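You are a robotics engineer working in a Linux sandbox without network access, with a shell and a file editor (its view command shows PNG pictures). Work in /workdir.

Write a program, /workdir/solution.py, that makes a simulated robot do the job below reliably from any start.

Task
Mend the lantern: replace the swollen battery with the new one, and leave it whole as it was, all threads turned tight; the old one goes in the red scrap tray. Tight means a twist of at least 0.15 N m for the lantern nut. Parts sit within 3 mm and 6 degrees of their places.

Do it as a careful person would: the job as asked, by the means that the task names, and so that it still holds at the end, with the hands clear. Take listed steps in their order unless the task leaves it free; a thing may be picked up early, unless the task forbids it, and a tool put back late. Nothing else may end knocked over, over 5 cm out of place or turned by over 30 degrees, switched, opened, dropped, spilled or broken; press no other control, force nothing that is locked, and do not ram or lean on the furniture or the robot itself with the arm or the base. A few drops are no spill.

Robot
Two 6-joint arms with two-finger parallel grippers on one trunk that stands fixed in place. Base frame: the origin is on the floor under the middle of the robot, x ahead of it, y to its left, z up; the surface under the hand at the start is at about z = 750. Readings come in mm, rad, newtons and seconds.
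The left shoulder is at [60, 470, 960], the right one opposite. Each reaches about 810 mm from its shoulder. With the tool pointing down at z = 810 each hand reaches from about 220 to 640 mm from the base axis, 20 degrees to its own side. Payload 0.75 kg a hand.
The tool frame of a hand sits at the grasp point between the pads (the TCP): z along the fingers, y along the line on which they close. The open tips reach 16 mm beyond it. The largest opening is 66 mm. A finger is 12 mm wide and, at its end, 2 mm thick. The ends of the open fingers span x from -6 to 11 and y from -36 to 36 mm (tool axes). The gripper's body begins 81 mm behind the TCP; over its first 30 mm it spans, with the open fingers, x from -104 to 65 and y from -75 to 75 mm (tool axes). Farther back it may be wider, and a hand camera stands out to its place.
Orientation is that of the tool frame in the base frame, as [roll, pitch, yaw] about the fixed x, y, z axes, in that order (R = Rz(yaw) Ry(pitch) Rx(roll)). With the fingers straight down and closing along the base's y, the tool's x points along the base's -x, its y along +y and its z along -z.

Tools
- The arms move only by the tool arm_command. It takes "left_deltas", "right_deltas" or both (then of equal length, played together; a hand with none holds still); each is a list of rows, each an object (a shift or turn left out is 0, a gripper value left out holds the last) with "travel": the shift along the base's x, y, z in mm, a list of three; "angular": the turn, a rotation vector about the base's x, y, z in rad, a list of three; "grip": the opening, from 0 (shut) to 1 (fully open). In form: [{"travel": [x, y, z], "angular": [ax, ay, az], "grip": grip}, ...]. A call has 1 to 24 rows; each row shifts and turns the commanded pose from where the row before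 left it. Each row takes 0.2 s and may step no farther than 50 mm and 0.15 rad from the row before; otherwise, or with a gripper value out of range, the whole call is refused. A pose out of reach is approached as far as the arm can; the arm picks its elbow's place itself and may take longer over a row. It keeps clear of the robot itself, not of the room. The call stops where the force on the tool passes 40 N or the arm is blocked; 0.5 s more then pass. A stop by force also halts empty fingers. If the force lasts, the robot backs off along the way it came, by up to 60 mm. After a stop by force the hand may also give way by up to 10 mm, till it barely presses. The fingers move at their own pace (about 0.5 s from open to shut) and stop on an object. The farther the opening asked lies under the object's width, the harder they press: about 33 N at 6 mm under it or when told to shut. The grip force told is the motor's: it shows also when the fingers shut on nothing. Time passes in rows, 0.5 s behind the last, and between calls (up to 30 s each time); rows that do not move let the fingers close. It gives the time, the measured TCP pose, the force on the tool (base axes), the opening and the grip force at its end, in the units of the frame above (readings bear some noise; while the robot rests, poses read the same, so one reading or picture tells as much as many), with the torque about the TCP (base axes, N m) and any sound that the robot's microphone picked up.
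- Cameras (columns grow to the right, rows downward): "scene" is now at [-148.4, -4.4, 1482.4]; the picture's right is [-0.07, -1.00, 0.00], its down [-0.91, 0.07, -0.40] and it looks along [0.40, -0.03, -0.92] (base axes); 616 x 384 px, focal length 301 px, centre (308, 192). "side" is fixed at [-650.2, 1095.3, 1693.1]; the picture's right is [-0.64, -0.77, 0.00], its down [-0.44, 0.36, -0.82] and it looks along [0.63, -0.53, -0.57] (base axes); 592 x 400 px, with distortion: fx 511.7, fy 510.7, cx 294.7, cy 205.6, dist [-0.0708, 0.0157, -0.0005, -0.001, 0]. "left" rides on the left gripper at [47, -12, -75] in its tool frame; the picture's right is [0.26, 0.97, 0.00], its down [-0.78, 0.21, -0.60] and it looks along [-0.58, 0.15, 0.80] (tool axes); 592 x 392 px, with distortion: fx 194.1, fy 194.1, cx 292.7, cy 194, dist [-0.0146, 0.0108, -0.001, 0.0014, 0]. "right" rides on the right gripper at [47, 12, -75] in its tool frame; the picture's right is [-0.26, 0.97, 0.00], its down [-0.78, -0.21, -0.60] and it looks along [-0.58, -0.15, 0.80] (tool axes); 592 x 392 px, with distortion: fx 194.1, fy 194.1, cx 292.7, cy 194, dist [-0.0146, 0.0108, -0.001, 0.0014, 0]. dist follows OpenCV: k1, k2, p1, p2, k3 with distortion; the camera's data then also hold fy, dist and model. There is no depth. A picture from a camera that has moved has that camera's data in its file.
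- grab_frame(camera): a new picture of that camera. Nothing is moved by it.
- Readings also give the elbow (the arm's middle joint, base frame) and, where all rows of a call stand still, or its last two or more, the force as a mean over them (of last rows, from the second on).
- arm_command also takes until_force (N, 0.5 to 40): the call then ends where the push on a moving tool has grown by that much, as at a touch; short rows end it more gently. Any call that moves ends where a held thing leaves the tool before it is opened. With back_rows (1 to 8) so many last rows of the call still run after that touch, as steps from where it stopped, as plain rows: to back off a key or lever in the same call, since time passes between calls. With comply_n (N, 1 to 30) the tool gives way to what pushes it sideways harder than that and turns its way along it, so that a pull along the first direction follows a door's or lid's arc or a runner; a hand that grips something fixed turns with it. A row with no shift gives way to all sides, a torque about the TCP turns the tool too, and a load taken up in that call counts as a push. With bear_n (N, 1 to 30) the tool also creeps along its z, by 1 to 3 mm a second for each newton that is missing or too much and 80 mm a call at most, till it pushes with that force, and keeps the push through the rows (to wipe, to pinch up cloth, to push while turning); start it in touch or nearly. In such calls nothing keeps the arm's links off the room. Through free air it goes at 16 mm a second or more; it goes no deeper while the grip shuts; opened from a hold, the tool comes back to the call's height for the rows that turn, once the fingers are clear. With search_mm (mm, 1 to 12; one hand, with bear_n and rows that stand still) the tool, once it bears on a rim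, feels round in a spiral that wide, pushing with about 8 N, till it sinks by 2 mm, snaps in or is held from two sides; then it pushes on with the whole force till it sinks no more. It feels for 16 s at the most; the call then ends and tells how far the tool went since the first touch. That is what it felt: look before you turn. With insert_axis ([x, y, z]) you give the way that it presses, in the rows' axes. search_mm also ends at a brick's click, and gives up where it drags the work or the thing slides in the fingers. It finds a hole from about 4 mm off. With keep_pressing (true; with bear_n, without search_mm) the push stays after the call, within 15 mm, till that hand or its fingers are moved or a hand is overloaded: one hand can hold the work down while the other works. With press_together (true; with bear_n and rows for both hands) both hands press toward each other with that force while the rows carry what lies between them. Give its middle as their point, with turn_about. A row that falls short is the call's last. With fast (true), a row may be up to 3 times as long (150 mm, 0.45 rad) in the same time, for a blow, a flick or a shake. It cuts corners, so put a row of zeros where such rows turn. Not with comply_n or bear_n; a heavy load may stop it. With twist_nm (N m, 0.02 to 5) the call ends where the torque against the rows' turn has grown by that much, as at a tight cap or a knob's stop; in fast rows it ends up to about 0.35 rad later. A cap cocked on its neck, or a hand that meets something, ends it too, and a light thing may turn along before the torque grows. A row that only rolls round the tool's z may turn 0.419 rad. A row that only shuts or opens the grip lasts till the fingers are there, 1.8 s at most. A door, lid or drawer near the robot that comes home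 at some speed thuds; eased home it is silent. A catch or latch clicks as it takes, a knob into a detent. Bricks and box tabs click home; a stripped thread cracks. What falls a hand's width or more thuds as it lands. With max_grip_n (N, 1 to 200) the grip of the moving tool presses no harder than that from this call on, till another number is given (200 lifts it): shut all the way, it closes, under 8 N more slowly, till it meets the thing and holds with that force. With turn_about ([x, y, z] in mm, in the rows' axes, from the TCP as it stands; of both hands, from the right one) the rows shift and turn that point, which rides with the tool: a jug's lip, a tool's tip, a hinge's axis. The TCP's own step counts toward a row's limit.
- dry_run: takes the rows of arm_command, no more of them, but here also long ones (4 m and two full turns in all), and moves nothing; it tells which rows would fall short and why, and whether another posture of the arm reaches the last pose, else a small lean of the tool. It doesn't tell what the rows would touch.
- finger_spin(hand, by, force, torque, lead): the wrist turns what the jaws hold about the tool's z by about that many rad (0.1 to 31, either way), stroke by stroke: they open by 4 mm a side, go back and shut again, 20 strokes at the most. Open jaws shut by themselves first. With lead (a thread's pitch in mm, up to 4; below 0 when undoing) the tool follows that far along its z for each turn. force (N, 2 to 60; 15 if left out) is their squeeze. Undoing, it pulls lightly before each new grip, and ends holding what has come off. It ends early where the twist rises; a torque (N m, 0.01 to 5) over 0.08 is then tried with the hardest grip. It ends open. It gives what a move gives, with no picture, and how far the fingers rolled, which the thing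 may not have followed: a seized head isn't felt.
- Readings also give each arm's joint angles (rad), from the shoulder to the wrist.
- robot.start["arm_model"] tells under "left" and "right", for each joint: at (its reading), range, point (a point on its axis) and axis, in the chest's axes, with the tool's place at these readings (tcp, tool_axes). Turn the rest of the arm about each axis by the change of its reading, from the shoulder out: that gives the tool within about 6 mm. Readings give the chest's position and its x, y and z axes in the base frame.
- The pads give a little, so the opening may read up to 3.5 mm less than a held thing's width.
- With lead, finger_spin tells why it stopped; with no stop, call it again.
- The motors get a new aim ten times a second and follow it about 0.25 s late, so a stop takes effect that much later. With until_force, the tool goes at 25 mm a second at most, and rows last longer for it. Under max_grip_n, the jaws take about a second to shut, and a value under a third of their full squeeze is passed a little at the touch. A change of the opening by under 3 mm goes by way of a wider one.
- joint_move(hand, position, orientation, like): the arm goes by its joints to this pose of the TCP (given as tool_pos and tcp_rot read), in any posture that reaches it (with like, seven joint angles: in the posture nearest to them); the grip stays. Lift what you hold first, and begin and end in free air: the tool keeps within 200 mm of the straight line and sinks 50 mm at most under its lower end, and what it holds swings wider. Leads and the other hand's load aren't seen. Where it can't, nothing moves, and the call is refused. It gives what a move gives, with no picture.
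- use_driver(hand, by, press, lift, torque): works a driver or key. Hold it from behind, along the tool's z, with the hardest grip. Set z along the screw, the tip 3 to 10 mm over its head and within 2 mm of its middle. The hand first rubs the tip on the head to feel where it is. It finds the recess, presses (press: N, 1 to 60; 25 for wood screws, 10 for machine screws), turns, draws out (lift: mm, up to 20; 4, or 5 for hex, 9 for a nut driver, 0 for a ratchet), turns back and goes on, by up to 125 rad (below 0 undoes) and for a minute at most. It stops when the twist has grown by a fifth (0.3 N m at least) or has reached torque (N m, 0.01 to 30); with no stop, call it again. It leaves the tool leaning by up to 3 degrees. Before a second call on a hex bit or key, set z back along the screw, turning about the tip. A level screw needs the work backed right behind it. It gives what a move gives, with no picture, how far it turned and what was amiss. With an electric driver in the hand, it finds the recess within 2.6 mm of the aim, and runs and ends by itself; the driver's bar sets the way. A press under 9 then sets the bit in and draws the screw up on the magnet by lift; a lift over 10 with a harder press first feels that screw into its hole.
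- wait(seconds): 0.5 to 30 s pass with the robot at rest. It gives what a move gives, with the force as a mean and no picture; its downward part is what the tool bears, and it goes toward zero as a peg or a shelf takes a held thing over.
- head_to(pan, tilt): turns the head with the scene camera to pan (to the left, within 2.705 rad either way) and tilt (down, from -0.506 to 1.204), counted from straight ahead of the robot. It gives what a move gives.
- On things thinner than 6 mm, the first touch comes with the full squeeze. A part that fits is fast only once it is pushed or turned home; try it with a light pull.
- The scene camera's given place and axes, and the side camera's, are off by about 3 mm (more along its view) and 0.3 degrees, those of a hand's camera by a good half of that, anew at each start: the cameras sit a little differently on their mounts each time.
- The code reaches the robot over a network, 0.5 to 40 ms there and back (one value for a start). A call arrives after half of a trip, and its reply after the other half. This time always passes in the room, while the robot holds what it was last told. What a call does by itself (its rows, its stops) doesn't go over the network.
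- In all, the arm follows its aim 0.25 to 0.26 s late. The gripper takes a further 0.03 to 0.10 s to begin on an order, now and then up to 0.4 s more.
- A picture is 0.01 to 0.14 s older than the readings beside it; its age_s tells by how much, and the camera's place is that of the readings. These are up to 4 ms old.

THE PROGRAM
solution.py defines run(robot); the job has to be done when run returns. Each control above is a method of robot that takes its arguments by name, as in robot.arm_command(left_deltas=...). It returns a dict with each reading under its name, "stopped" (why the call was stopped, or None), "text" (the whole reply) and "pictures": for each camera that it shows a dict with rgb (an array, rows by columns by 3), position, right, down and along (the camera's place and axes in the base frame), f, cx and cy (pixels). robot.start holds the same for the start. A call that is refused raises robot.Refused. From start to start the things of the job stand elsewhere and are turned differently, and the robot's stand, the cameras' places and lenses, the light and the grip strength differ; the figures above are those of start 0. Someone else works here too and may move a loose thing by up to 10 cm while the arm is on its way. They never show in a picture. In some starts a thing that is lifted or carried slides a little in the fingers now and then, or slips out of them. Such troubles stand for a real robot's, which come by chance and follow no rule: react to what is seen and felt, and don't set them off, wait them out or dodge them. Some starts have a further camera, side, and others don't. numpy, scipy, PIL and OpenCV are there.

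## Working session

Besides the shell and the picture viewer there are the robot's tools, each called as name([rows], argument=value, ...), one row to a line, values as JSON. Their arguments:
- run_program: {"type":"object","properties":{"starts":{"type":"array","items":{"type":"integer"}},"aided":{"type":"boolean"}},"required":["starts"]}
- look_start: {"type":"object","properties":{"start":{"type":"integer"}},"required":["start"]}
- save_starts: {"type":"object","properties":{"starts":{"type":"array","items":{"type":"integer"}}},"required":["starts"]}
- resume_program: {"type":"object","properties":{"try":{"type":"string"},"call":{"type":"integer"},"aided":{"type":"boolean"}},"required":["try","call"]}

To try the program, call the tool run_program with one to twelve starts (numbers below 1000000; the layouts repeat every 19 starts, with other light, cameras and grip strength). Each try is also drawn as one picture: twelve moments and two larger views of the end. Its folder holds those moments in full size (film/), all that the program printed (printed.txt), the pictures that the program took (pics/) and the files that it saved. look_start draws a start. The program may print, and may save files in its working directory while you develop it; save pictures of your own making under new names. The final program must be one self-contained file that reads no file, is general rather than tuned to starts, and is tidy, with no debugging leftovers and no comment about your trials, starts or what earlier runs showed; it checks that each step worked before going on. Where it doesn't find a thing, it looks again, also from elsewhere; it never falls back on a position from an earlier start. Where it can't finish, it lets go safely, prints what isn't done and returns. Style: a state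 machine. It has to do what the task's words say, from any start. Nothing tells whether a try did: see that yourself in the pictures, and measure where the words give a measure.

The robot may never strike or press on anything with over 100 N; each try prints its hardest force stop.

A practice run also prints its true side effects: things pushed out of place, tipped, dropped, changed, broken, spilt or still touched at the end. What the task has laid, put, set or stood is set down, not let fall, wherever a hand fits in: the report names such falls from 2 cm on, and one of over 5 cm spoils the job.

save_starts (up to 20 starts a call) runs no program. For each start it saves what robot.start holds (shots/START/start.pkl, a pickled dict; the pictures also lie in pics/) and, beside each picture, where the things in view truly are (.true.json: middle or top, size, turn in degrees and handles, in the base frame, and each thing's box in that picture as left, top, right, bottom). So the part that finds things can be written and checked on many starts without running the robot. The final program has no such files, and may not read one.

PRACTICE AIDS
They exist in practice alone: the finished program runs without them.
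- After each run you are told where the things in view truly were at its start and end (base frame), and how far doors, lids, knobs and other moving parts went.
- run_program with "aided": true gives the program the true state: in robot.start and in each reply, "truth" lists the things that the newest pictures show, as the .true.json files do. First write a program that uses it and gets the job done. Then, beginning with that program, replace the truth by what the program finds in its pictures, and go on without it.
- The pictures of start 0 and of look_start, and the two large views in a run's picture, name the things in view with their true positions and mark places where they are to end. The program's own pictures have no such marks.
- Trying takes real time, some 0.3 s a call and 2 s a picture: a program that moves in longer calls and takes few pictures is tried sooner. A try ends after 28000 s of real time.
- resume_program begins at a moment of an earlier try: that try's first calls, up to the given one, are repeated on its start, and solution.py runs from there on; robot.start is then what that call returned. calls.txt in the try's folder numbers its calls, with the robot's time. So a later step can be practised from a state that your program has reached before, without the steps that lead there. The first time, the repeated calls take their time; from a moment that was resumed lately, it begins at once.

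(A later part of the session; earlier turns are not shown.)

```bash
cd /workdir; cat src/d_world.py
```

```text
# -------------------------------------------------------------------------------------- estimation

JOINT_PLAY = np.array([0.003, 0.003, 0.003, 0.015, 0.015, 0.015])


def cross_matrix(v):
    return np.cross(np.eye(3), v)


def nudged(T, change):
    return pose(T[:3, 3] + change[3:], turn(change[:3]) @ T[:3, :3])


def twist_matrix(axes, point):
    """Maps a turn about `point` and a shift, both given in `axes`, to a twist about the origin."""
    return np.block([[axes, np.zeros((3, 3))], [cross_matrix(point) @ axes, axes]])


class Frame:
    """An estimated pose that rides on a parent frame, or on none."""

    def __init__(self, world, anchor, spread, parent=None):
        self.world, self.anchor, self.parent = world, anchor, parent
        self.slots = world.allot(spread)

    def carrier(self):
        return self.parent.pose() if self.parent else np.eye(4)

    def local(self):
        return nudged(self.anchor, self.world.state[self.slots])

    def pose(self):
        return self.carrier() @ self.local()

    def jacobian(self):
        """The frame's twist for each change of the world's state."""
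        J = self.parent.jacobian() if self.parent else np.zeros((6, len(self.world.state)))
        J[:, self.slots] += twist_matrix(self.carrier()[:3, :3], self.pose()[:3, 3])
        return J


class Camera(Frame):
    """A camera's frame. It is oriented once it has seen the board."""

    oriented = False


class Thing(Frame):
    """A thing of the job. It stands free, sits on another thing or is held."""

    def __init__(self, world, shape, level=FLOOR):
        super().__init__(world, np.eye(4), np.zeros(6))
        self.shape, self.name, self.level, self.known, self.doubtful = shape, shape.name, level, False, False
        self.skin = np.concatenate([solid.skin() for solid in shape.solids] or [np.zeros((0, 3))])

    def family(self):
        return [self] + [thing for thing in self.world.things if thing.parent is self and thing.known]

    def points(self):
        return apply(self.pose(), self.skin)

    def loosen(self, spread):
        spread = np.array(spread, float)
        if not self.shape.period and not self.parent:
            spread[2] = 0
        self.world.covariance[self.slots, self.slots] += spread ** 2

    def put(self, local, spread, parent=None):
        """Forgets the thing's pose and starts anew from this one."""
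        world = self.world
        self.anchor, self.parent, self.known = local, parent, True
        world.state[self.slots] = world.covariance[self.slots, :] = world.covariance[:, self.slots] = 0
        self.loosen(spread)

    def drop(self):
        """Takes the thing to have landed somewhere under where it was."""
        here = self.pose()
        self.put(upright((*here[:2, 3], self.level), yaw_of(here)), SLIDING)
        self.doubtful = True

    def hand_over(self, parent, spread):
        """Lets the thing ride on another parent from where it is."""
        world, here, J = self.world, self.pose(), self.jacobian()
        self.parent = parent
        self.anchor, world.state[self.slots] = inverse(self.carrier()) @ here, 0
        change = np.eye(len(world.state))
        change[self.slots] = np.linalg.solve(twist_matrix(self.carrier()[:3, :3], here[:3, 3]),
                                             J - parent.jacobian())
        world.covariance = change @ world.covariance @ change.T
        self.loosen(spread)


class World:
    """The Kalman filter over all frames, and the ways to see things in a picture."""

    def __init__(self):
        self.state, self.covariance, self.things = np.zeros(0), np.zeros((0, 0)), []
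        self.board, self.tray = self.add(BOARD), self.add(TRAY, TABLE)
        self.base, self.deck, self.globe, self.nut, self.new, self.old = (
            self.add(shape) for shape in (BASE, DECK, GLOBE, NUT, NEW, OLD))
        self.green = self.base, self.deck, self.globe

    def add(self, shape, level=FLOOR):
        self.things.append(Thing(self, shape, level))
        return self.things[-1]

    def allot(self, spread):
        slots = len(self.state) + np.arange(len(spread))
        self.state = np.pad(self.state, (0, len(spread)))
        self.covariance = np.pad(self.covariance, (0, len(spread)))
        self.covariance[slots, slots] = np.square(spread)
        return slots

    def save(self):
        return self.state.copy(), self.covariance.copy(), [(t.anchor, t.parent, t.known) for t in self.things]

    def restore(self, saved):
        self.state, self.covariance = saved[0].copy(), saved[1].copy()
        for thing, kept in zip(self.things, saved[2]):
            thing.anchor, thing.parent, thing.known = kept

    def on_board(self, points, margin=0.0):
        local = np.abs(apply(inverse(self.board.pose()), points))
        return (local[..., 0] < 210 - margin) & (local[..., 1] < 105 - margin)

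    def outline(self, picture, camera, things):
        """The features of these things, cut down to the edges that the picture should show."""
        eye, to_camera = camera.pose()[:3, 3], inverse(camera.pose())
        blockers = [(thing, inverse(thing.pose())) for thing in self.things[1:] if thing.known]
        items = []
        for thing, feature in [(thing, feature) for thing in things for feature in thing.shape.features]:
            edges = moved(thing.pose(), feature.edges)
            sight, seen = unit(edges[:, 0] - eye), apply(to_camera, edges[:, 0])
            facing, pixels = (sight[:, None] * edges[:, 3:]).sum(-1) < 0, picture.project(seen)
            keep = np.flatnonzero((facing[:, 0] != facing[:, 1]) & (seen[:, 2] > 20) & picture.shows(pixels)
                                  & (np.abs((sight * edges[:, 1]).sum(1)) < 0.93))
            if len(keep) < 6 or np.ptp(pixels, axis=0).max() < 4.5:
                continue
            keep = keep[::1 + int(1 / (np.median(np.linalg.norm(np.diff(pixels, axis=0), axis=1)) + 0.1))]
            beside = edges[keep, 0] + 1.2 * unit(edges[keep, 2])
            clear = np.ones(len(keep), bool)
            if feature.against == BOARD.name:
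                clear = self.on_board(eye + (beside - eye) * (FLOOR - eye[2]) / (beside[:, 2:] - eye[2]), 2)
            for other, to_other in blockers:
                entry = np.min([solid.entry(*apply(to_other, [eye]), apply(to_other, beside))
                                for solid in other.shape.solids], axis=0)
                clear &= entry > 1 - 1.5 / np.linalg.norm(beside - eye, axis=1)
                if feature.against == BOARD.name or feature.against == 'no green' and other in self.green:
                    clear &= np.isinf(entry)
                elif feature.against == other.name:
                    clear &= np.isfinite(entry)
            if clear.sum() >= 6:
                items.append((thing, feature._replace(edges=feature.edges[keep[clear]])))
        return items

    def fit(self, picture, camera, outline):
        """Corrects the state by the edges that `outline()` lists.

        Returns the share of those edges that were found where they belong, and how many there are.
        """
        prior, identity = self.state.copy(), np.eye(len(self.state))
        for stage, share in enumerate((1, 0.6, 0.3, 0.1, 0)):
            if stage % 2 == 0:
                items = outline()
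            if not items:
                return 0.0, 0
            terms = [self.measure(picture, camera, frame, feature, share) for frame, feature in items]
            linear = self.state.copy()
            for narrowing in (1, 0.8, 0.6, 0.5):
                information, pull = 0 * identity, 0 * prior
                for (_, feature), (rows, J, offset, found, reach, _) in zip(items, terms):
                    scale = np.maximum(0.3 * reach * narrowing, feature.blur)
                    miss = (offset - rows @ (J @ (self.state - linear))) / scale
                    weight = found / (scale * (1 + miss ** 2)) ** 2 * min(1, 20 / len(rows))
                    rows_1 = np.column_stack([rows, offset + rows @ (J @ (linear - prior))])
                    sums = weight @ rows_1    # blur widens or narrows each feature as a whole
                    moments = rows_1.T @ (rows_1 * weight[:, None]) - np.outer(sums, sums) / (weight.sum() + 20)
                    information += J.T @ moments[:6, :6] @ J
                    pull += J.T @ moments[:6, 6]
                posterior = np.linalg.solve(identity + self.covariance @ information, self.covariance)
                self.state = prior + posterior @ pull
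        self.covariance = (posterior + posterior.T) / 2
        shares = [np.mean(found & stepped & (np.abs(offset) < 0.6 + feature.blur))
                  for (_, feature), (_, _, offset, found, _, stepped) in zip(items, terms)]
        counts = [len(feature.edges) for _, feature in items]
        return np.average(shares, weights=np.minimum(counts, 30)), sum(counts)

    def measure(self, picture, camera, frame, feature, share):
        """Looks for a feature's edges, as far off as `share` of their uncertainty allows."""
        view = camera.pose()
        edges = moved(inverse(view) @ frame.pose(), feature.edges)
        pixels, normals = picture.trace(edges)
        slopes = ((picture.project(edges[:, :1] + 0.01 * np.eye(3)) - pixels[:, None]) * normals[:, None]).sum(-1)
        slopes = slopes @ view[:3, :3].T / 0.01
        rows = np.hstack([np.cross(apply(view, edges[:, 0]), slopes), slopes])
        J = frame.jacobian() - camera.jacobian()
        spread = np.sqrt(np.maximum((rows @ (J @ self.covariance @ J.T) * rows).sum(1), 0))
        reach = 1.6 + feature.blur + share * np.minimum(2.5 * spread, 30)
        offset, found = picture.find_edges(feature, pixels, normals, reach)
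        return rows, J, offset, found, reach, picture.has_step(feature, pixels, normals, np.full(len(pixels), 2.0))

    def seeds(self, picture, camera, thing, height, channel, grain):
        """The points at this height over the work place where the picture has the channel's colour."""
        seeds = np.mgrid[150:760:grain, -600:600:grain].reshape(2, -1).T
        seeds = np.column_stack([seeds, np.full(len(seeds), thing.level + height)])
        if thing is not self.board:
            seeds = seeds[self.on_board(seeds, -330 if thing is self.tray else 0 if channel == 'dark' else -40)]
        pixels = picture.project(apply(inverse(camera.pose()), seeds))
        coloured = picture.read(picture.channels[channel], pixels) > CHANNELS[channel].level
        return seeds[picture.shows(pixels) & coloured]

    def guesses(self, picture, camera, thing):
        """The few poses of a free-standing thing and its riders that suit the picture's colours best."""
        to_camera, shape = inverse(camera.pose()), thing.shape
        riders = [(t.shape, np.eye(4) if t is thing else t.local()) for t in thing.family()
                  if t is thing or t not in (self.old, self.new)]
        features = [(feature._replace(edges=feature.edges[::2 + len(feature.edges) // 100]), local)
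                    for rider, local in riders for feature in rider.features[:None if rider.period > np.pi else 1]]
        top, on_top = max(riders, key=lambda rider: rider[1][2, 3])
        size = np.linalg.norm(shape.features[0].edges[:, 0, :2], axis=1).max()
        found = []
        for mark, channel in top.marks:
            mark = apply(on_top, mark)
            seeds = self.seeds(picture, camera, thing, mark[2], channel, shape.grain)
            for yaw in np.arange(0, shape.period or 1e-9, min(0.25, 1.2 * shape.grain / size + 0.03)):
                spin = upright((0, 0, 0), yaw)
                places = seeds - apply(spin, mark)
                hits, shown = sum(picture.support(feature, to_camera @ spin @ local, places @ to_camera[:3, :3].T,
                                                  shape.grain) for feature, local in features)
                share = hits / (shown + 6)
                found += [(share[k], upright(places[k], yaw)) for k in np.argsort(-share)[:6]]
        best = []
        for score, guess in sorted(found, key=lambda item: -item[0])[:60]:
            if (len(best) < 4 and score > 0.15
                    and all(apart(guess, T) > 10 or abs(wrap(yaw_of(guess) - yaw_of(T))) > 0.6 for T in best)
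                    and self.has_room(thing, guess, -6)):
                best.append(guess)
        return best

    def find_leaflet(self, picture, camera):
        """How far left of the board's middle the white leaflet begins: at the board's end, if that can't be seen."""
        board, steps = self.board.pose(), np.arange(222, 340, 2)
        points = [[(x * np.sign(board[1, 0]), y, TABLE - FLOOR) for x in steps] for y in range(-70, 71, 10)]
        light = picture.read(picture.channels['light'], picture.project(apply(inverse(camera.pose()) @ board, points)))
        white = light > (np.median(light.min(1)) + np.median(light[:, -10:])) / 2 + 5
        return np.percentile(steps[white.argmax(1)], 15) - 3

    def has_room(self, thing, T, least):
        """Whether the thing could be at this pose without running into another that stands free."""
        return all(room(other.shape.solids, other.pose(), apply(T, thing.skin)) > least for other in self.things[2:]
                   if other.known and not other.parent and not other.doubtful and other is not thing)

    def in_view(self, picture, camera, thing):
        """Whether the thing's middle should lie in the picture."""
        middle = apply(inverse(camera.pose()) @ thing.pose(), thing.skin.mean(0))
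        return middle[2] > 20 and np.all(np.abs(picture.project(middle) / picture.centre - 1) < 0.97)

    def second_tries(self, picture, camera, thing):
        """Other starts for a fit, as (the score under which it is worth trying, its handicap, its setup)."""
        if thing is self.board:
            for slack in (1, 2.5) if camera.parent else ():    # the arm's joints may have shifted within their play
                yield 0.95 - 0.1 * slack, 0.04 * slack, partial(camera.parent.loosen, slack * JOINT_PLAY)
            for way in sorted(np.mgrid[-1:2, -1:2, -1:2].reshape(3, -1).T, key=np.linalg.norm)[1:]:
                if camera.parent and not camera.oriented:
                    yield 0.8, 0.1, partial(camera.parent.tilt, 0.09 * way)
            return
        play = thing.shape.grip.play if thing.parent else SLIDING
        for slack in (1, 3) if self.in_view(picture, camera, thing) else ():
            yield 1 - 0.1 * slack, 0.04 * slack, partial(thing.loosen, slack * play)
        for slide in (8, 16, 24, 32) if thing.parent else ():    # a held thing may have slid down in the fingers
            local = inverse(thing.carrier()) @ raised(thing.pose(), -slide)
            yield 0.72, 0.08, partial(thing.put, local, 2 * play, thing.parent)

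    def locate(self, picture, camera, thing, search=False):
        """Updates a thing and its riders from the picture. Tells whether the picture shows it."""
        def attempt(handicap, enough=20):
            nonlocal best, outcome
            share, count = self.fit(picture, camera, lambda: self.outline(picture, camera, thing.family()))
            score = share * min(1, count / enough) - handicap * max(1, 60 / (count + 1))
            if score > best and (not search or self.has_room(thing, thing.pose(), -4)):
                best, outcome = score, self.save()
            self.restore(before)
            return count

        best, before, outcome = 0, self.save(), None
        expected = attempt(0) if thing.known else 0
        for worth, handicap, set_up in self.second_tries(picture, camera, thing) if thing.known else ():
            if best < worth:
                set_up()
                attempt(handicap)
        for guess in self.guesses(picture, camera, thing) if search and best < 0.72 else ():
            if thing.known:    # of the yaws that look alike, the nearest to the last one
                period, change = thing.shape.period or 1e-6, yaw_of(thing.pose()) - yaw_of(guess)
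                guess = guess @ upright((0, 0, 0), period * round(change / period))
            thing.put(guess, SLIDING * [1, 1, 2, *[thing.shape.grain / 3] * 3])
            attempt(0.1, 35)
        if best < 0.45:
            thing.doubtful |= best < 0.2 and expected >= 30 and not thing.parent
            return False
        self.restore(outcome)
        thing.doubtful = False
        return True

    def fills_tray(self, picture, camera):
        """Whether something that is not red lies in the scrap tray."""
        points = np.mgrid[-44:45:4, -44:45:4, 18:19].reshape(3, -1).T
        pixels = picture.project(apply(inverse(camera.pose()) @ self.tray.pose(), points))
        warm = picture.read(picture.channels['warm'], pixels)
        return np.mean(warm < 0.3 * np.percentile(warm, 75)) > 0.03
```

```bash
cd /workdir; cat src/e_arm.py src/f_plan.py
```

```text
# -------------------------------------------------------------------------------------------- arms

JOINTS = [0, 1, 3, 4, 5, 6]    # the moving joints among the seven that are read
FULL_GAP = 66.0
WRIST = 199.7    # from the wrist's middle to the TCP
REACH = 598.0    # from the shoulder to the wrist's middle
ROLL = 2.8    # the last joint's range, either way
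STILL = dict(travel=[0, 0, 0])
DRIFT = np.array([0.002, 0.002, 0.002, 0.8, 0.8, 0.8])    # what the model of an arm's errors misses


class Setback(Exception):
    """A step did not work out. The job goes on from a fresh look."""


class Linkage:
    """An arm's joints, with their estimated errors: the tool's true pose for any readings."""

    def __init__(self, world, start, side):
        model, chest = start['arm_model'][side], np.array(start['chest position'])
        self.zero, self.points, self.axes = (np.array(model[key], float)[JOINTS] for key in ('at', 'point', 'axis'))
        self.points, self.axes = self.points + chest, unit(self.axes)
        self.home = pose(model['tcp'] + chest, nearest_rotation(np.transpose(model['tool_axes'])))
        self.shoulder, self.angles, self.world = self.points[1], self.zero, world
        self.offsets = world.allot(np.zeros(6))
        T, twists = self.chain(self.unchain(pose((400, 0.2 * self.shoulder[1], 900), DOWN), self.zero))
        slopes = twists[3:] - cross_matrix(T[:3, 3]) @ twists[:3]    # the errors turn the tool more than they shift it
        world.covariance[np.ix_(self.offsets, self.offsets)] = np.linalg.inv(np.eye(6) / 0.06 ** 2
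                                                                              + slopes.T @ slopes / 6 ** 2)
        self.stand = world.allot(np.full(3, 3.0))
        self.drift = world.allot(DRIFT)

    def chain(self, angles):
        """The tool's pose at these exact angles, and each joint's twist."""
        T, axes, points = np.eye(4), [], []
        for axis, point, angle in zip(self.axes, self.points, angles - self.zero):
            axes.append(T[:3, :3] @ axis)
            points.append(apply(T, point))
            R = turn(axis * angle)
            T = T @ pose(point - R @ point, R)
        return T @ self.home, np.hstack([axes, np.cross(points, axes)]).T

    def unchain(self, goal, angles):
        """The exact angles near these that give the pose."""
        for _ in range(25):
            T, twists = self.chain(angles)
            J = np.vstack([twists[:3] * 300, twists[3:] - cross_matrix(T[:3, 3]) @ twists[:3]])
            miss = np.r_[turn_of(goal @ inverse(T)) * 300, goal[:3, 3] - T[:3, 3]]
            if np.abs(miss).max() < 0.02:
                break
            step = np.linalg.solve(J.T @ J + np.eye(6), J.T @ miss)
            angles = angles + step * min(1, 0.2 / np.abs(step).max())
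        return angles

    def errors(self):
        state = self.world.state
        return state[self.offsets], state[self.drift] + np.r_[0, 0, 0, state[self.stand]]

    def pose(self):
        offsets, drift = self.errors()
        return nudged(self.chain(self.angles + offsets)[0], drift)

    def solve(self, goal, near):
        """The readings at which the tool is truly at the goal."""
        offsets, drift = self.errors()
        return self.unchain(nudged(goal, -drift), near + offsets) - offsets

    def jacobian(self):
        T, twists = self.chain(self.angles + self.errors()[0])
        J = np.zeros((6, len(self.world.state)))
        J[:, self.offsets] = twists
        J[3:, self.stand] = np.eye(3)
        J[:, self.drift] = twist_matrix(np.eye(3), T[:3, 3])
        return J

    def loosen(self, spread):
        self.world.covariance[self.offsets, self.offsets] += np.square(spread)

    def tilt(self, by):
        """Takes the tool to be turned by this much more than was thought."""
        angles = self.angles + self.errors()[0]
        goal = nudged(self.chain(angles)[0], np.r_[by, 0, 0, 0])
        self.world.state[self.offsets] += self.unchain(goal, angles) - angles

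    def wander(self, distance):
        """Lets the drift fade and grow unknown as the tool moves on."""
        world, kept = self.world, np.exp(-0.03 - distance / 400)
        world.state[self.drift] *= kept
        world.covariance[self.drift, :] *= kept
        world.covariance[:, self.drift] *= kept
        world.covariance[self.drift, self.drift] += (1 - kept ** 2) * DRIFT ** 2


class Arm:
    """Moves one tool to true poses, leading each joint by what its friction makes it lag."""

    def __init__(self, robot, world, side):
        self.robot, self.side, self.load, self.views = robot, side, None, 0
        self.parked = self.pressing = False
        self.opening = FULL_GAP    # the gap with which the fingers last went round something
        self.tool = Linkage(world, robot.start, side)
        self.learned = np.zeros((2, 6))
        self.take(robot.start)
        self.command = self.last_view = self.reading
        mount = inverse(self.reading) @ Picture(robot.start['pictures'][side]).given
        self.camera = Camera(world, mount, [0.003] * 3 + [2.0] * 3, self.tool)

    def take(self, reply):
        side = self.side
        axes = Rotation.from_euler('xyz', reply[side + '_tcp_rot']).as_matrix()
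        self.reading, self.joints = pose(reply[side + '_tool_pos'], axes), reply[side + '_joint angles']
        self.tool.angles = self.tool.unchain(self.reading, np.array(self.joints)[JOINTS])
        self.gap, self.stopped = reply[side + '_finger_gap'], reply.get('stopped')
        self.twist = reply[side + '_wrist_torque'][2]

    def picture(self):
        step = inverse(self.last_view) @ self.reading
        self.tool.wander(np.linalg.norm(step[:3, 3]) + 30 * np.linalg.norm(turn_of(step)))
        self.last_view, self.views = self.reading, self.views + 1
        return Picture(self.robot.grab_frame(camera=self.side)['pictures'][self.side])

    def pose(self):
        return self.tool.pose()

    def wrist(self, T):
        """From the shoulder to the wrist, with the tool at T."""
        return T[:3, 3] - WRIST * T[:3, 2] - self.tool.shoulder

    def heading(self, T):
        """The bearing of the arm and the roll of its wrist, with the tool at T."""
        x, y, _ = self.wrist(T)
        return np.arctan2(y, x), wrap(yaw_of(T[:3, :3] @ DOWN) - np.arctan2(y, x))

    def in_reach(self, T):
        """The pose, drawn level towards the shoulder as far as it lies out of reach."""
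        x, y, z = self.wrist(T)
        return shifted(T, np.array([x, y, 0]) * min(0, np.sqrt(REACH ** 2 - z ** 2) / np.hypot(x, y) - 1))

    def path(self, start, goal, step):
        """Poses along the straight way, easing in and out, with the wrist rolling within its range."""
        yaws = [sum(self.heading(T)) for T in (start, goal)]
        a, b = (np.r_[T[:3, 3], turn_of(turn(-Z * yaw) @ T[:3, :3] @ DOWN), yaw] for T, yaw in zip((start, goal), yaws))
        count = int(max(np.linalg.norm((b - a)[:3]) / step, np.linalg.norm((b - a)[3:]) / 0.13)) + 1
        shares = np.cumsum([0.5] + [1] * (count - 1) + [0.5]) / count if count > 1 else [1]
        return [self.in_reach(pose(v[:3], turn(Z * v[6]) @ turn(v[3:6]) @ DOWN))
                for v in (a + (b - a) * share for share in shares)]

    def lag(self, way):
        """By how much each joint's aim has to lead it, moving this way (-1, 0 or 1)."""
        sag = 8.3e-5 * np.linalg.norm(self.wrist(self.reading)[:2])
        ahead, back = self.learned + [[0.003, 0.002, 0.002, 0.004, 0.007, 0.005],
                                      [-0.003, -0.004 - sag, -0.018, -0.004, -0.007, -0.005]]
        return (ahead + back) / 2 + way * (ahead - back) / 2

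    def send(self, rows):
        """Plays rows. After a stop the robot takes the measured pose for the commanded one."""
        self.parked = False
        for k in range(0, len(rows), 24):
            self.take(self.robot.arm_command(**{self.side + '_deltas': rows[k:k + 24]}))
            if self.stopped:
                self.command = self.reading
                break

    def rows_to(self, aim, shift=0.0):
        """The rows that take the command to these joint angles, and on by a shift."""
        goal = shifted(self.tool.chain(aim)[0], shift)
        travel, angular = goal[:3, 3] - self.command[:3, 3], turn_of(goal @ inverse(self.command))
        count = int(max(np.linalg.norm(travel) / 48, np.linalg.norm(angular) / 0.148)) + 1
        self.command, self.pressing = goal, False
        return [dict(travel=(travel / count).tolist(), angular=(angular / count).tolist()) for _ in range(count)]

    def line(self, goal, step=30.0, gap=None, free=True):
        """Moves straight to a true pose. `free` says that nothing will be touched on the way."""
        angles, rows = self.tool.angles, []
        for T in self.path(self.pose(), goal, step):
            following = self.tool.solve(T, angles)
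            way = np.sign(following - angles) * (np.abs(following - angles) > 0.0008)
            angles = np.where(way, following, angles)
            rows += self.rows_to(angles + self.lag(way))
        if gap is not None:
            rows[0]['grip'], self.opening = gap / FULL_GAP, gap
        self.send(rows + [STILL])
        if self.stopped:
            raise Setback(f'the {self.side} arm was stopped: {self.stopped}')
        if free:
            short = np.clip(0.25 * (angles - self.tool.angles), -0.002, 0.002)
            self.learned = np.clip(self.learned + short * [way > 0, way < 0], -0.015, 0.015)

    def is_at(self, goal, level, height=2.0):
        here = self.pose()
        return (apart(here, goal) < level and abs(here[2, 3] - goal[2, 3]) < height
                and np.linalg.norm(turn_of(goal @ inverse(here))) < 0.012 * level)

    def settle(self, goal, level):
        """Corrects in free air until the tool is this near to the goal, or as near as it gets."""
        for _ in range(6):
            if not self.is_at(self.in_reach(goal), level):
                self.line(goal)

    def bear(self, force=0.0, lean=0.0):
        """Rows that make the tool press down with about this force and lean towards a shift, or rest."""
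        lever = np.linalg.norm(self.wrist(self.reading)[:2])
        push = np.array([0, lever / 265e3, 290 / 227e3, 0, 0, 0]) * force
        rows = self.rows_to(self.tool.angles + self.lag(np.array([0, force > 0, 0, 0, 0, 0])) + push, lean)
        self.pressing = force > 0
        return rows

    def roll(self, yaw, rate=0.41):
        """Rows that turn only the wrist's last joint, by this angle about the upward vertical."""
        count = int(abs(yaw) / rate) + 1
        vector = -self.command[:3, 2] * yaw
        self.command = pose(self.command[:3, 3], turn(vector) @ self.command[:3, :3])
        return [dict(angular=(vector / count).tolist()) for _ in range(count)]

    def clamps(self, thing):
        """Whether the fingers stand as far apart as they do on this thing."""
        return any(abs(self.gap - width) < 4 for width in thing.shape.grip.widths)

    def grip(self, gap):
        self.send([dict(grip=gap / FULL_GAP)])

    def rest_at(self, position):
        """Goes by the joints to a pose nearby that is given outright, so that the command is exactly known."""
        self.take(self.robot.joint_move(hand=self.side, position=list(position), orientation=[np.pi, 0.0, np.pi],
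                                        like=list(self.joints)))
        self.command, self.parked = self.reading if self.stopped else pose(position, DOWN), True


# ---------------------------------------------------------------------------------------- planning

# A place for a thing: its pose on what it will rest on (None: the work place), and how far above
# that pose the thing is free of it.
Place = namedtuple('Place', 'local parent rise')
Move = namedtuple('Move', 'arm hold place')


def first(option):
    return option[0]


def pose_of(place):
    return place.parent.pose() @ place.local if place.parent else place.local


def hold_of(thing, yaw, lean=0.0):
    """The tool's pose in the frame of a thing that it holds."""
    return pose(Z * thing.shape.grip.height, turn(Z * yaw) @ DOWN @ turn(Y * lean))


def shortfall(value, least, wish):
    """A cost that is 0 from `wish` up, grows to 1 at `least` and is infinite under that."""
    return np.inf if value < least else max(0, (wish - value) / (wish - least)) ** 2


class Planner:
    """Chooses arms, grips, free spots and clear ways."""

    def __init__(self, world, arms):
        self.world, self.arms = world, arms
        self.leaflet = 220.0    # its distance from the board's middle
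        self.slack = 0.0    # by how much the usual margins may be cut

    def obstacles(self, *ignored):
        """Points on all things, and on a wall for the leaflet that stands at the board's left end."""
        board = self.world.board.pose()
        wall = np.mgrid[0:1, -120:121:15, 0:271:15].reshape(3, -1).T + X * self.leaflet * np.sign(board[1, 0])
        return np.concatenate([apply(board, wall)] + [thing.points() for thing in self.world.things
                                                      if thing.known and thing not in ignored])

    def judge(self, thing, parent, slack=0, ignored=None):
        """A function for the cost of taking or leaving the thing at a place on this parent, infinite if none."""
        snug, slack = 1 - slack, slack + self.slack
        near = [other for other in parent.family() if other is not thing] if parent else []
        around, beneath = self.obstacles(thing, ignored, *near), [other.points() for other in near]
        gripper = gripper_solids(thing.shape.grip.opening)

        def effort(arm, hold, place):
            T = pose_of(place) @ hold
            cost = (3 * shortfall(REACH - np.linalg.norm(arm.wrist(raised(T, place.rise))), -slack, 30)
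                    + 3 * shortfall(np.linalg.norm(arm.wrist(T)[:2]), 200, 280)
                    + 3 * shortfall(ROLL - abs(arm.heading(T)[1]), -slack / 50, ROLL))
            if cost < np.inf and beneath:
                cost += 3 * shortfall(room(gripper, T, np.concatenate(beneath)), snug, 9)
            for lift in (0, 40, 80):
                if cost < np.inf:
                    P = arm.in_reach(raised(T, lift))
                    cost += 4 * shortfall(min(room(gripper, P, around),
                                              room(thing.shape.solids, P @ inverse(hold), around) + 3), 4 - slack, 25)
            return cost
        return effort

    def holds(self, thing, places, ignored=None):
        """The ways to hold a thing at one of these places, as (cost, arm, hold), each arm's best first."""
        effort, options = self.judge(thing, places[0].parent, ignored=ignored), []
        grip = thing.shape.grip
        for arm in self.arms:
            found = []
            for lean in (0,) if thing is self.world.nut else (0, -0.2, -0.4, 0.2, 0.4):
                for rank, yaw in enumerate(grip.yaws):
                    hold = hold_of(thing, yaw, lean)
                    cost = max(3 * (grip.lean - lean), 10 * (lean - grip.lean)) + rank // 2 * bool(thing.shape.period)
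                    found.append((cost + min(effort(arm, hold, place) for place in places), arm, hold))
            options += sorted((option for option in found if option[0] < np.inf), key=first)[:16]
        return options

    def move(self, thing, holds, places, afterwards, slack):
        """The best way to take a thing by one of these holds to one of these (cost, place) pairs, or None.

        `afterwards(place)` is what a place will cost later on.
        """
        effort = self.judge(thing, places[0][1].parent, slack)
        options = [(taking + leaving + arm.parked, Move(arm, hold, place))
                   for taking, arm, hold in holds for leaving, place in places]
        best, least, tried, later = None, np.inf, 0, {}
        for cost, move in sorted(options, key=first):
            if cost >= least or tried > 400:
                break
            if afterwards and id(move.place) not in later:
                later[id(move.place)] = afterwards(move.place)
            cost += later.get(id(move.place), 0)
            if cost < least:
                cost += effort(*move)
                tried += cost < np.inf
            if cost < least:
                best, least = move, cost
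        return best

    def onward_cost(self, thing, places):
        """A function for the cost of taking the thing on from a spot to one of these places."""
        holds, effort = self.holds(thing, places), self.judge(thing, None)
        return lambda spot: min((cost + effort(arm, hold, spot) for cost, arm, hold in holds), default=np.inf)

    def hindrance(self, thing, other):
        """A function for how much harder it gets to take the other thing, with this one on a spot."""
        holds = sorted(self.holds(other, [Place(other.pose(), None, 20)], thing), key=first)[:4]
        gripper = gripper_solids(other.shape.grip.opening)

        def extra(spot):
            points = apply(spot.local, thing.skin)
            return min([15] + [cost - holds[0][0] + 4 * shortfall(room(gripper, other.pose() @ hold, points), 4, 25)
                               for cost, _, hold in holds])
        return extra if holds and not other.parent else None

    def spots(self, thing, later=()):
        """Free places on the board, as (cost, place) pairs, that leave room for the things set aside later."""
        world, board = self.world, self.world.board.pose()
        taken = [apply(inverse(board), other.points())[:, :2] for other in world.things[1:]
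                 if other.known and other is not thing and not other.parent]
        grid = np.mgrid[-190:191:10, -90:91:10].reshape(2, -1).T
        places = apply(board, np.column_stack([grid, 0 * grid[:, 0]]))
        far = np.array([np.linalg.norm(places[:, :2] - arm.tool.shoulder[:2], axis=1) for arm in self.arms])
        for item in (*later, thing):
            is_battery, tree, options = item in (world.old, world.new), cKDTree(np.concatenate(taken)), []
            foot = item.skin[ConvexHull(item.skin[:, :2]).vertices]
            foot = np.concatenate([foot + share * (np.roll(foot, 1, 0) - foot) for share in (0, 0.33, 0.67)])
            reach = np.clip(((far.max(0) if is_battery else far[0]) - 510) / 50, 0, None) ** 2
            for yaw in np.arange(8) * np.pi / 4 if item.shape.period else [0]:
                outline = grid[:, None] + apply(upright((0, 0, 0), yaw), foot)[:, :2]
                gap = np.minimum(tree.query(outline)[0].min(1), tree.query(grid)[0] - 10)
                rim = ([210, 105] - np.abs(outline)).min((1, 2))
                cost = (8 * np.clip(1 - gap / (70 if item is world.nut else 40), 0, None) ** 2 + reach
                        + 3 * np.clip(1 - rim / 25, 0, None) ** 2 + np.minimum(gap, 100) / 100)
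                cost += 4 * np.clip(1 - np.linalg.norm(places[:, :2] - world.base.pose()[:2, 3], axis=1) / 150, 0, None)
                options += [(cost[k], k, yaw, outline[k]) for k in np.flatnonzero((gap > 7) & (rim > 9))]
            options.sort(key=first)
            taken += [option[3] for option in options[:1]]
        return [(cost, Place(upright(places[k], yaw_of(board) + yaw + extra), None, 20))
                for cost, k, yaw, _ in options[:50 if not thing.shape.period else 500]
                for extra in ([0] if thing.shape.period else np.arange(8) * np.pi / 4)]

    def route(self, arm, goal, gap):
        """The two corners of the lowest clear way to the goal: up, across and down."""
        start, load = arm.pose(), arm.load
        points, gripper = self.obstacles(load), gripper_solids(gap)
        lowest = max(start[2, 3], goal[2, 3], FLOOR + (0 if load or apart(start, goal) < 30 else 190))
        for height in np.arange(lowest, max(lowest + 1, 1110), 12):
            corners = [arm.in_reach(raised(T, height - T[2, 3])) for T in (start, goal)]
            way = arm.path(*corners, 12)
            if (all(room(gripper, T, points) > 10 for T in way)
                    and (not load or all(room(load.shape.solids, T @ load.local(), points) > 16 for T in way))):
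                break
        return corners

    def sweep(self, arm, position, gap):
        """The widest range of yaws through which the tool can roll here, or None."""
        bearing = arm.heading(pose(position, DOWN))[0]
        yaws = bearing + np.linspace(-2.65, 2.65, 54)
        points, gripper = self.obstacles(*self.world.base.family(), self.world.nut), gripper_solids(gap)
        rooms = np.array([room(gripper, pose(position, turn(Z * yaw) @ DOWN), points) for yaw in yaws])
        for margin in (15, 5, -5, -15):
            ends = np.flatnonzero(np.diff(np.r_[0, rooms > margin, 0])).reshape(-1, 2)
            begin, end = max(ends, key=np.ptp, default=(0, 0))
            if end - begin > 20:
                return yaws[begin], yaws[end - 1]
        return None
```

```bash
cd /workdir; cat src/g_hands.py
```

```text
# ---------------------------------------------------------------------------------------- handling

PARKS = dict(left=(300.0, 430.0, 1100.0), right=(300.0, -430.0, 1100.0))
GAZES = ((0.1, 0.95), (0.4, 0.85), (-0.3, 1.05))    # the head's pan and tilt
OVERVIEWS = (('left', 60, 0), ('right', -90, 0), ('left', 110, -1.2), ('right', -150, 1.2), ('left', 0, 1.5),
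             ('right', -60, -1.5))    # a hand, its place left of the board's middle and its yaw
NEAR = 40.0    # how far above a grip the hand takes its last look
NUDGES = [upright((x, y, 0), yaw) for x, y, yaw in (    # offsets for one try after another at a snug fit
    (0, 0, 0), (0, 0, 0), (1, 0, 0.02), (-1, 0, -0.02), (0, 1, -0.02), (0, -1, 0.02),
    (1.5, 1.5, 0), (-1.5, -1.5, 0), (1.5, -1.5, 0.04), (-1.5, 1.5, -0.04))]


class Hands:
    """Looking, going, taking and putting down, each with its own check."""

    def __init__(self, robot):
        self.robot, self.world = robot, World()
        self.head = Camera(self.world, np.eye(4), [0.005] * 3 + [3, 3, 4])
        self.arms = self.left, self.right = [Arm(robot, self.world, side) for side in PARKS]
        self.planner = Planner(self.world, self.arms)
        self.seats = {}    # each part's place in the lantern
        self.view = None    # the last picture and its camera

    # Looking

    def study(self, picture, camera, wanted):
        """Updates all that the picture shows and searches it for the wanted things. Returns what was seen."""
        world, seen, self.view = self.world, [], (picture, camera)
        for thing in world.things:
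            if not thing.parent and (thing.known or thing in wanted) and (camera.oriented or thing is world.board):
                if world.locate(picture, camera, thing, thing in wanted):
                    seen += thing.family()
                    camera.oriented = True
        return seen

    def look(self, arm, *wanted):
        if arm.load and not arm.clamps(arm.load):
            raise Setback(f'the {arm.load.name} has left the fingers')
        picture, world, held = arm.picture(), self.world, []
        if arm.views <= 3 and arm.gap > FULL_GAP - 2:
            world.fit(picture, arm.camera, lambda: [(arm.tool, Feature(finger_edges(arm.gap), 'light', -1))])
        for hull in finger_hulls(arm.gap):
            picture.cover(apply(inverse(arm.camera.local()), hull))
        if arm.load:
            arm.load.loosen(arm.load.shape.grip.play / 3)
            held = [arm.load] * world.locate(picture, arm.camera, arm.load)
            for solid in arm.load.shape.solids:
                picture.cover(apply(inverse(arm.camera.pose()) @ arm.load.pose(), solid.skin()))
        return held + self.study(picture, arm.camera, wanted)

    def gaze(self, pan, tilt, *wanted):
        """Looks with the head, with both arms out of its way."""
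        for arm in (self.right, self.left):
            self.park(arm)
        self.robot.head_to(pan=pan, tilt=tilt)
        picture = Picture(self.robot.grab_frame(camera='scene')['pictures']['scene'])
        self.head.anchor = picture.given
        return self.study(picture, self.head, wanted)

    def hover(self, arm, goal, *wanted):
        """Looks from a pose above all things."""
        self.cross(arm, arm.in_reach(goal), FULL_GAP)
        arm.line(arm.in_reach(goal))
        return self.look(arm, *wanted)

    def overview(self, side, left, yaw, *wanted):
        goal = pose(self.world.board.pose()[:3, 3] + (-50, left, 270), turn(Z * yaw) @ DOWN)
        return self.hover(getattr(self, side), goal, *wanted)

    def orient(self, arm):
        """Shows the board to a hand's camera that has not seen it yet."""
        for view in OVERVIEWS:
            if view[0] == arm.side and not arm.camera.oriented:
                self.overview(*view)
        if not arm.camera.oriented:
            raise Setback(f'the {arm.side} camera does not find the board')

    def find(self, *things):
        """Looks with the head, then with the hands from several sides, until all these things are seen."""
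        missing = list(things)
        for pan, tilt in GAZES:
            if missing:
                seen = self.gaze(pan, tilt, *missing)
                missing = [thing for thing in missing if thing not in seen]
        for view in OVERVIEWS:
            if missing and self.world.board.known and not getattr(self, view[0]).load:
                seen = self.overview(*view, *missing)
                missing = [thing for thing in missing if thing not in seen]
        if missing:
            raise Setback('not found: ' + ', '.join(thing.name for thing in missing))

    def peer(self, thing, places):
        """Looks down on the lantern and returns the one of these places in it that shows the thing, or None."""
        def score(place):
            saved = world.save()
            thing.put(place.local, SEATED * 3, place.parent)
            share, _ = world.fit(*self.view, lambda: world.outline(*self.view, [thing]))
            world.restore(saved)
            return share

        world = self.world
        goal = pose(world.base.pose()[:3, 3] + (-25, 0, 190), DOWN)
        self.hover(min((arm for arm in self.arms if not arm.load),
                       key=lambda arm: np.linalg.norm(arm.wrist(goal)) + 100 * arm.parked), goal)
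        best = max(places, key=score)
        if score(best) < 0.5:
            return None
        thing.put(best.local, SEATED * 3, best.parent)
        thing.doubtful = False
        return best

    # Going

    def park(self, arm):
        if not arm.parked:
            here, goal = arm.pose(), pose(PARKS[arm.side], DOWN)
            arm.line(raised(here, max(0, goal[2, 3] - here[2, 3])))
            arm.line(goal, 40)
            arm.rest_at(PARKS[arm.side])

    def cross(self, arm, goal, gap=None):
        """Goes up and across until it is over the goal, with the other arm out of the way."""
        self.park(self.left if arm is self.right else self.right)
        up, over = self.planner.route(arm, goal, gap or arm.gap)
        if up[2, 3] > arm.pose()[2, 3] + 3:
            arm.line(raised(arm.pose(), up[2, 3] - arm.pose()[2, 3]), 20, free=False)
        arm.line(over, gap=gap)

    def follow(self, arm, goal, needed=None):
        """Looks again and returns the goal, unless a needed thing is gone or the goal has changed too much."""
        before = goal()
        if needed not in self.look(arm) + [None]:
            (needed.parent or needed).doubtful = True
            raise Setback(f'the {needed.name} is not where it was')
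        if apart(before, goal()) > 18 or np.linalg.norm(turn_of(before @ inverse(goal()))) > 0.35:
            raise Setback('the goal has moved')
        return goal()

    def travel(self, arm, goal, gap=None):
        """Crosses over to the goal and comes down to it, unless something in view is no longer in its place."""
        self.cross(arm, goal(), gap)
        if not arm.is_at(goal(), 8, 15):
            aim = self.follow(arm, goal)
            for thing in self.world.things[1:]:
                if thing.doubtful:
                    raise Setback(f'the {thing.name} has moved')
            arm.line(aim)

    def align(self, arm, goal, needed, level):
        """Looks and corrects until the tool is this near to the goal."""
        for _ in range(4):
            aim = self.follow(arm, goal, needed)
            was_near = arm.is_at(arm.in_reach(aim), 4 * level, 6)
            arm.settle(aim, level)
            if was_near:
                return

    def lower(self, arm, goal, start, end):
        """Goes down in short stages until the end, or until it is held up. Returns its height over the goal."""
        for lift in np.linspace(start, end, int(abs(start - end) / 6) + 2)[1:]:
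            arm.line(raised(goal, lift), 4, free=False)
            height = arm.pose()[2, 3] - goal[2, 3]
            if height > lift + 4:
                break
        return height

    # Taking and putting down

    def holder(self, thing):
        return next((arm for arm in self.arms if arm.load is thing), None)

    def place_of(self, thing):
        return Place(thing.local(), thing.parent, self.seats[thing].rise if thing.parent is self.world.base else 20)

    def reach_round(self, arm, thing, hold):
        """Brings the open fingers round a thing."""
        def goal(lift=0.0):
            return raised(thing.pose() @ hold, lift)

        self.orient(arm)
        self.travel(arm, lambda: goal(NEAR), thing.shape.grip.opening)
        self.align(arm, lambda: goal(NEAR), thing, 1.5)
        arm.line(goal(22), 10)
        if self.lower(arm, goal(), 22, 0) > 4.5:
            thing.doubtful = True
            raise Setback(f'the fingers were held up over the {thing.name}')
        self.align(arm, goal, thing, 1.0)

    def close_on(self, arm, thing):
        arm.grip(0)
        if not arm.clamps(thing):
            thing.doubtful = True
            raise Setback(f'the fingers closed to {arm.gap} mm on the {thing.name}')
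        if thing.parent:
            thing.parent.loosen(SLIDING / 3)

    def take(self, arm, thing, hold):
        """Grips a thing and lifts it clear. If it slides in the fingers, it is put back."""
        self.reach_round(arm, thing, hold)
        self.close_on(arm, thing)
        place = self.place_of(thing)
        thing.hand_over(arm.tool, thing.shape.grip.play)
        arm.load, gripped = thing, thing.local()
        arm.line(raised(arm.pose(), place.rise), 8, free=False)
        if place.parent:
            place.parent.loosen(SLIDING / 2)
        if thing not in self.look(arm):
            raise Setback(f'the {thing.name} is not well in hand')
        if (arm.pose() @ gripped - thing.pose())[2, 3] > 6:
            self.put_down(arm, place)
            raise Setback(f'the {thing.name} slid in the fingers')

    def seat(self, arm, place, depth=10):
        """Lowers the load to its place, and tries anew where it is held up. Tells whether it got there."""
        def goal(lift, nudge=np.eye(4)):
            return raised(pose_of(place) @ nudge, lift) @ inverse(thing.local())

        def height():
            return (thing.pose() - pose_of(place))[2, 3]

        thing, level = arm.load, 0.6 if place.parent is self.world.base else 2.5
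        if apart(thing.pose(), pose_of(place)) > 4:
            self.travel(arm, lambda: goal(place.rise))
        for nudge in NUDGES:
            if height() > place.rise - 7:
                lift = place.rise
                self.align(arm, lambda: goal(lift, nudge), place.parent, level)
            else:    # part of the way in, where each further sideways move would drag the lantern along
                lift = height()
                arm.line(goal(lift, nudge), free=False)
            if self.planner.judge(thing, place.parent, slack=6)(arm, inverse(thing.local()), place) == np.inf:
                raise Setback(f'the place for the {thing.name} is no longer free')
            self.lower(arm, goal(0, nudge), lift, -depth)
            if place.parent:
                place.parent.loosen(SLIDING / 3)
            self.look(arm)
            if height() < 2:
                return True
            arm.line(raised(arm.pose(), 6), 4, free=False)
        return False

    def let_go(self, arm, place):
        thing, here = arm.load, arm.load.pose()
        arm.send(arm.bear())
        arm.grip(thing.shape.grip.opening)
        arm.load = None
        if place.parent is self.world.base:
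            thing.put(place.local, SEATED * 3, place.parent)
        else:
            here = upright((*here[:2, 3], pose_of(place)[2, 3]), yaw_of(here))
            thing.put(inverse(place.parent.pose()) @ here if place.parent else here, SLIDING / 2, place.parent)

    def put_down(self, arm, place):
        """Leaves the load at its place, if it goes there. Tells whether it did."""
        thing = arm.load
        if not self.seat(arm, place):
            return False
        self.let_go(arm, place)
        arm.line(raised(arm.pose(), NEAR), 10, free=False)
        if thing not in self.look(arm):
            (thing.parent or thing).doubtful = True
            raise Setback(f'the {thing.name} is not where it was put')
        return True

    def carry(self, thing, places, afterwards=None):
        """Takes a thing to one of the places that `places()` offers. Tells whether it got there."""
        def plan(holds, slack):
            options = places()
            return options and self.planner.move(thing, holds, options, afterwards, slack)

        arm = self.holder(thing)
        if not arm:
            move = plan(self.planner.holds(thing, [self.place_of(thing)]), 0)
            if not move:
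                return False
            arm = move.arm
            self.take(arm, thing, move.hold)
        move = plan([(0, arm, inverse(thing.local()))], 3)
        return bool(move) and self.put_down(arm, move.place)

    def set_aside(self, thing, later=(), afterwards=None):
        """Stands a thing on a free spot of the board, leaving room for the later ones if it can."""
        afterwards = afterwards or self.planner.hindrance(thing, self.world.new)
        if not any(self.carry(thing, lambda: self.planner.spots(thing, spared), afterwards) for spared in (later, ())):
            raise Setback(f'no arm can bring the {thing.name} to a free spot')

    def make_room(self, thing):
        """Moves a part away that keeps the fingers from a thing."""
        world, here = self.world, [self.place_of(thing)]
        if not self.holder(thing) and not self.planner.holds(thing, here):
            for other in (world.nut, world.globe, world.deck, world.new):
                if other is not thing and not other.parent and self.planner.holds(thing, here, other):
                    return self.set_aside(other, afterwards=self.planner.hindrance(other, thing))

    def deliver(self, thing, places):
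        """Takes a thing to one of these places, by way of a spot on the board where one grip can't do it."""
        self.make_room(thing)
        for _ in range(3):
            if self.carry(thing, lambda: places):
                return
            self.set_aside(thing, afterwards=self.planner.onward_cost(thing, [place for _, place in places[:16]]))
        raise Setback(f'no arm can bring the {thing.name} to its place')
```

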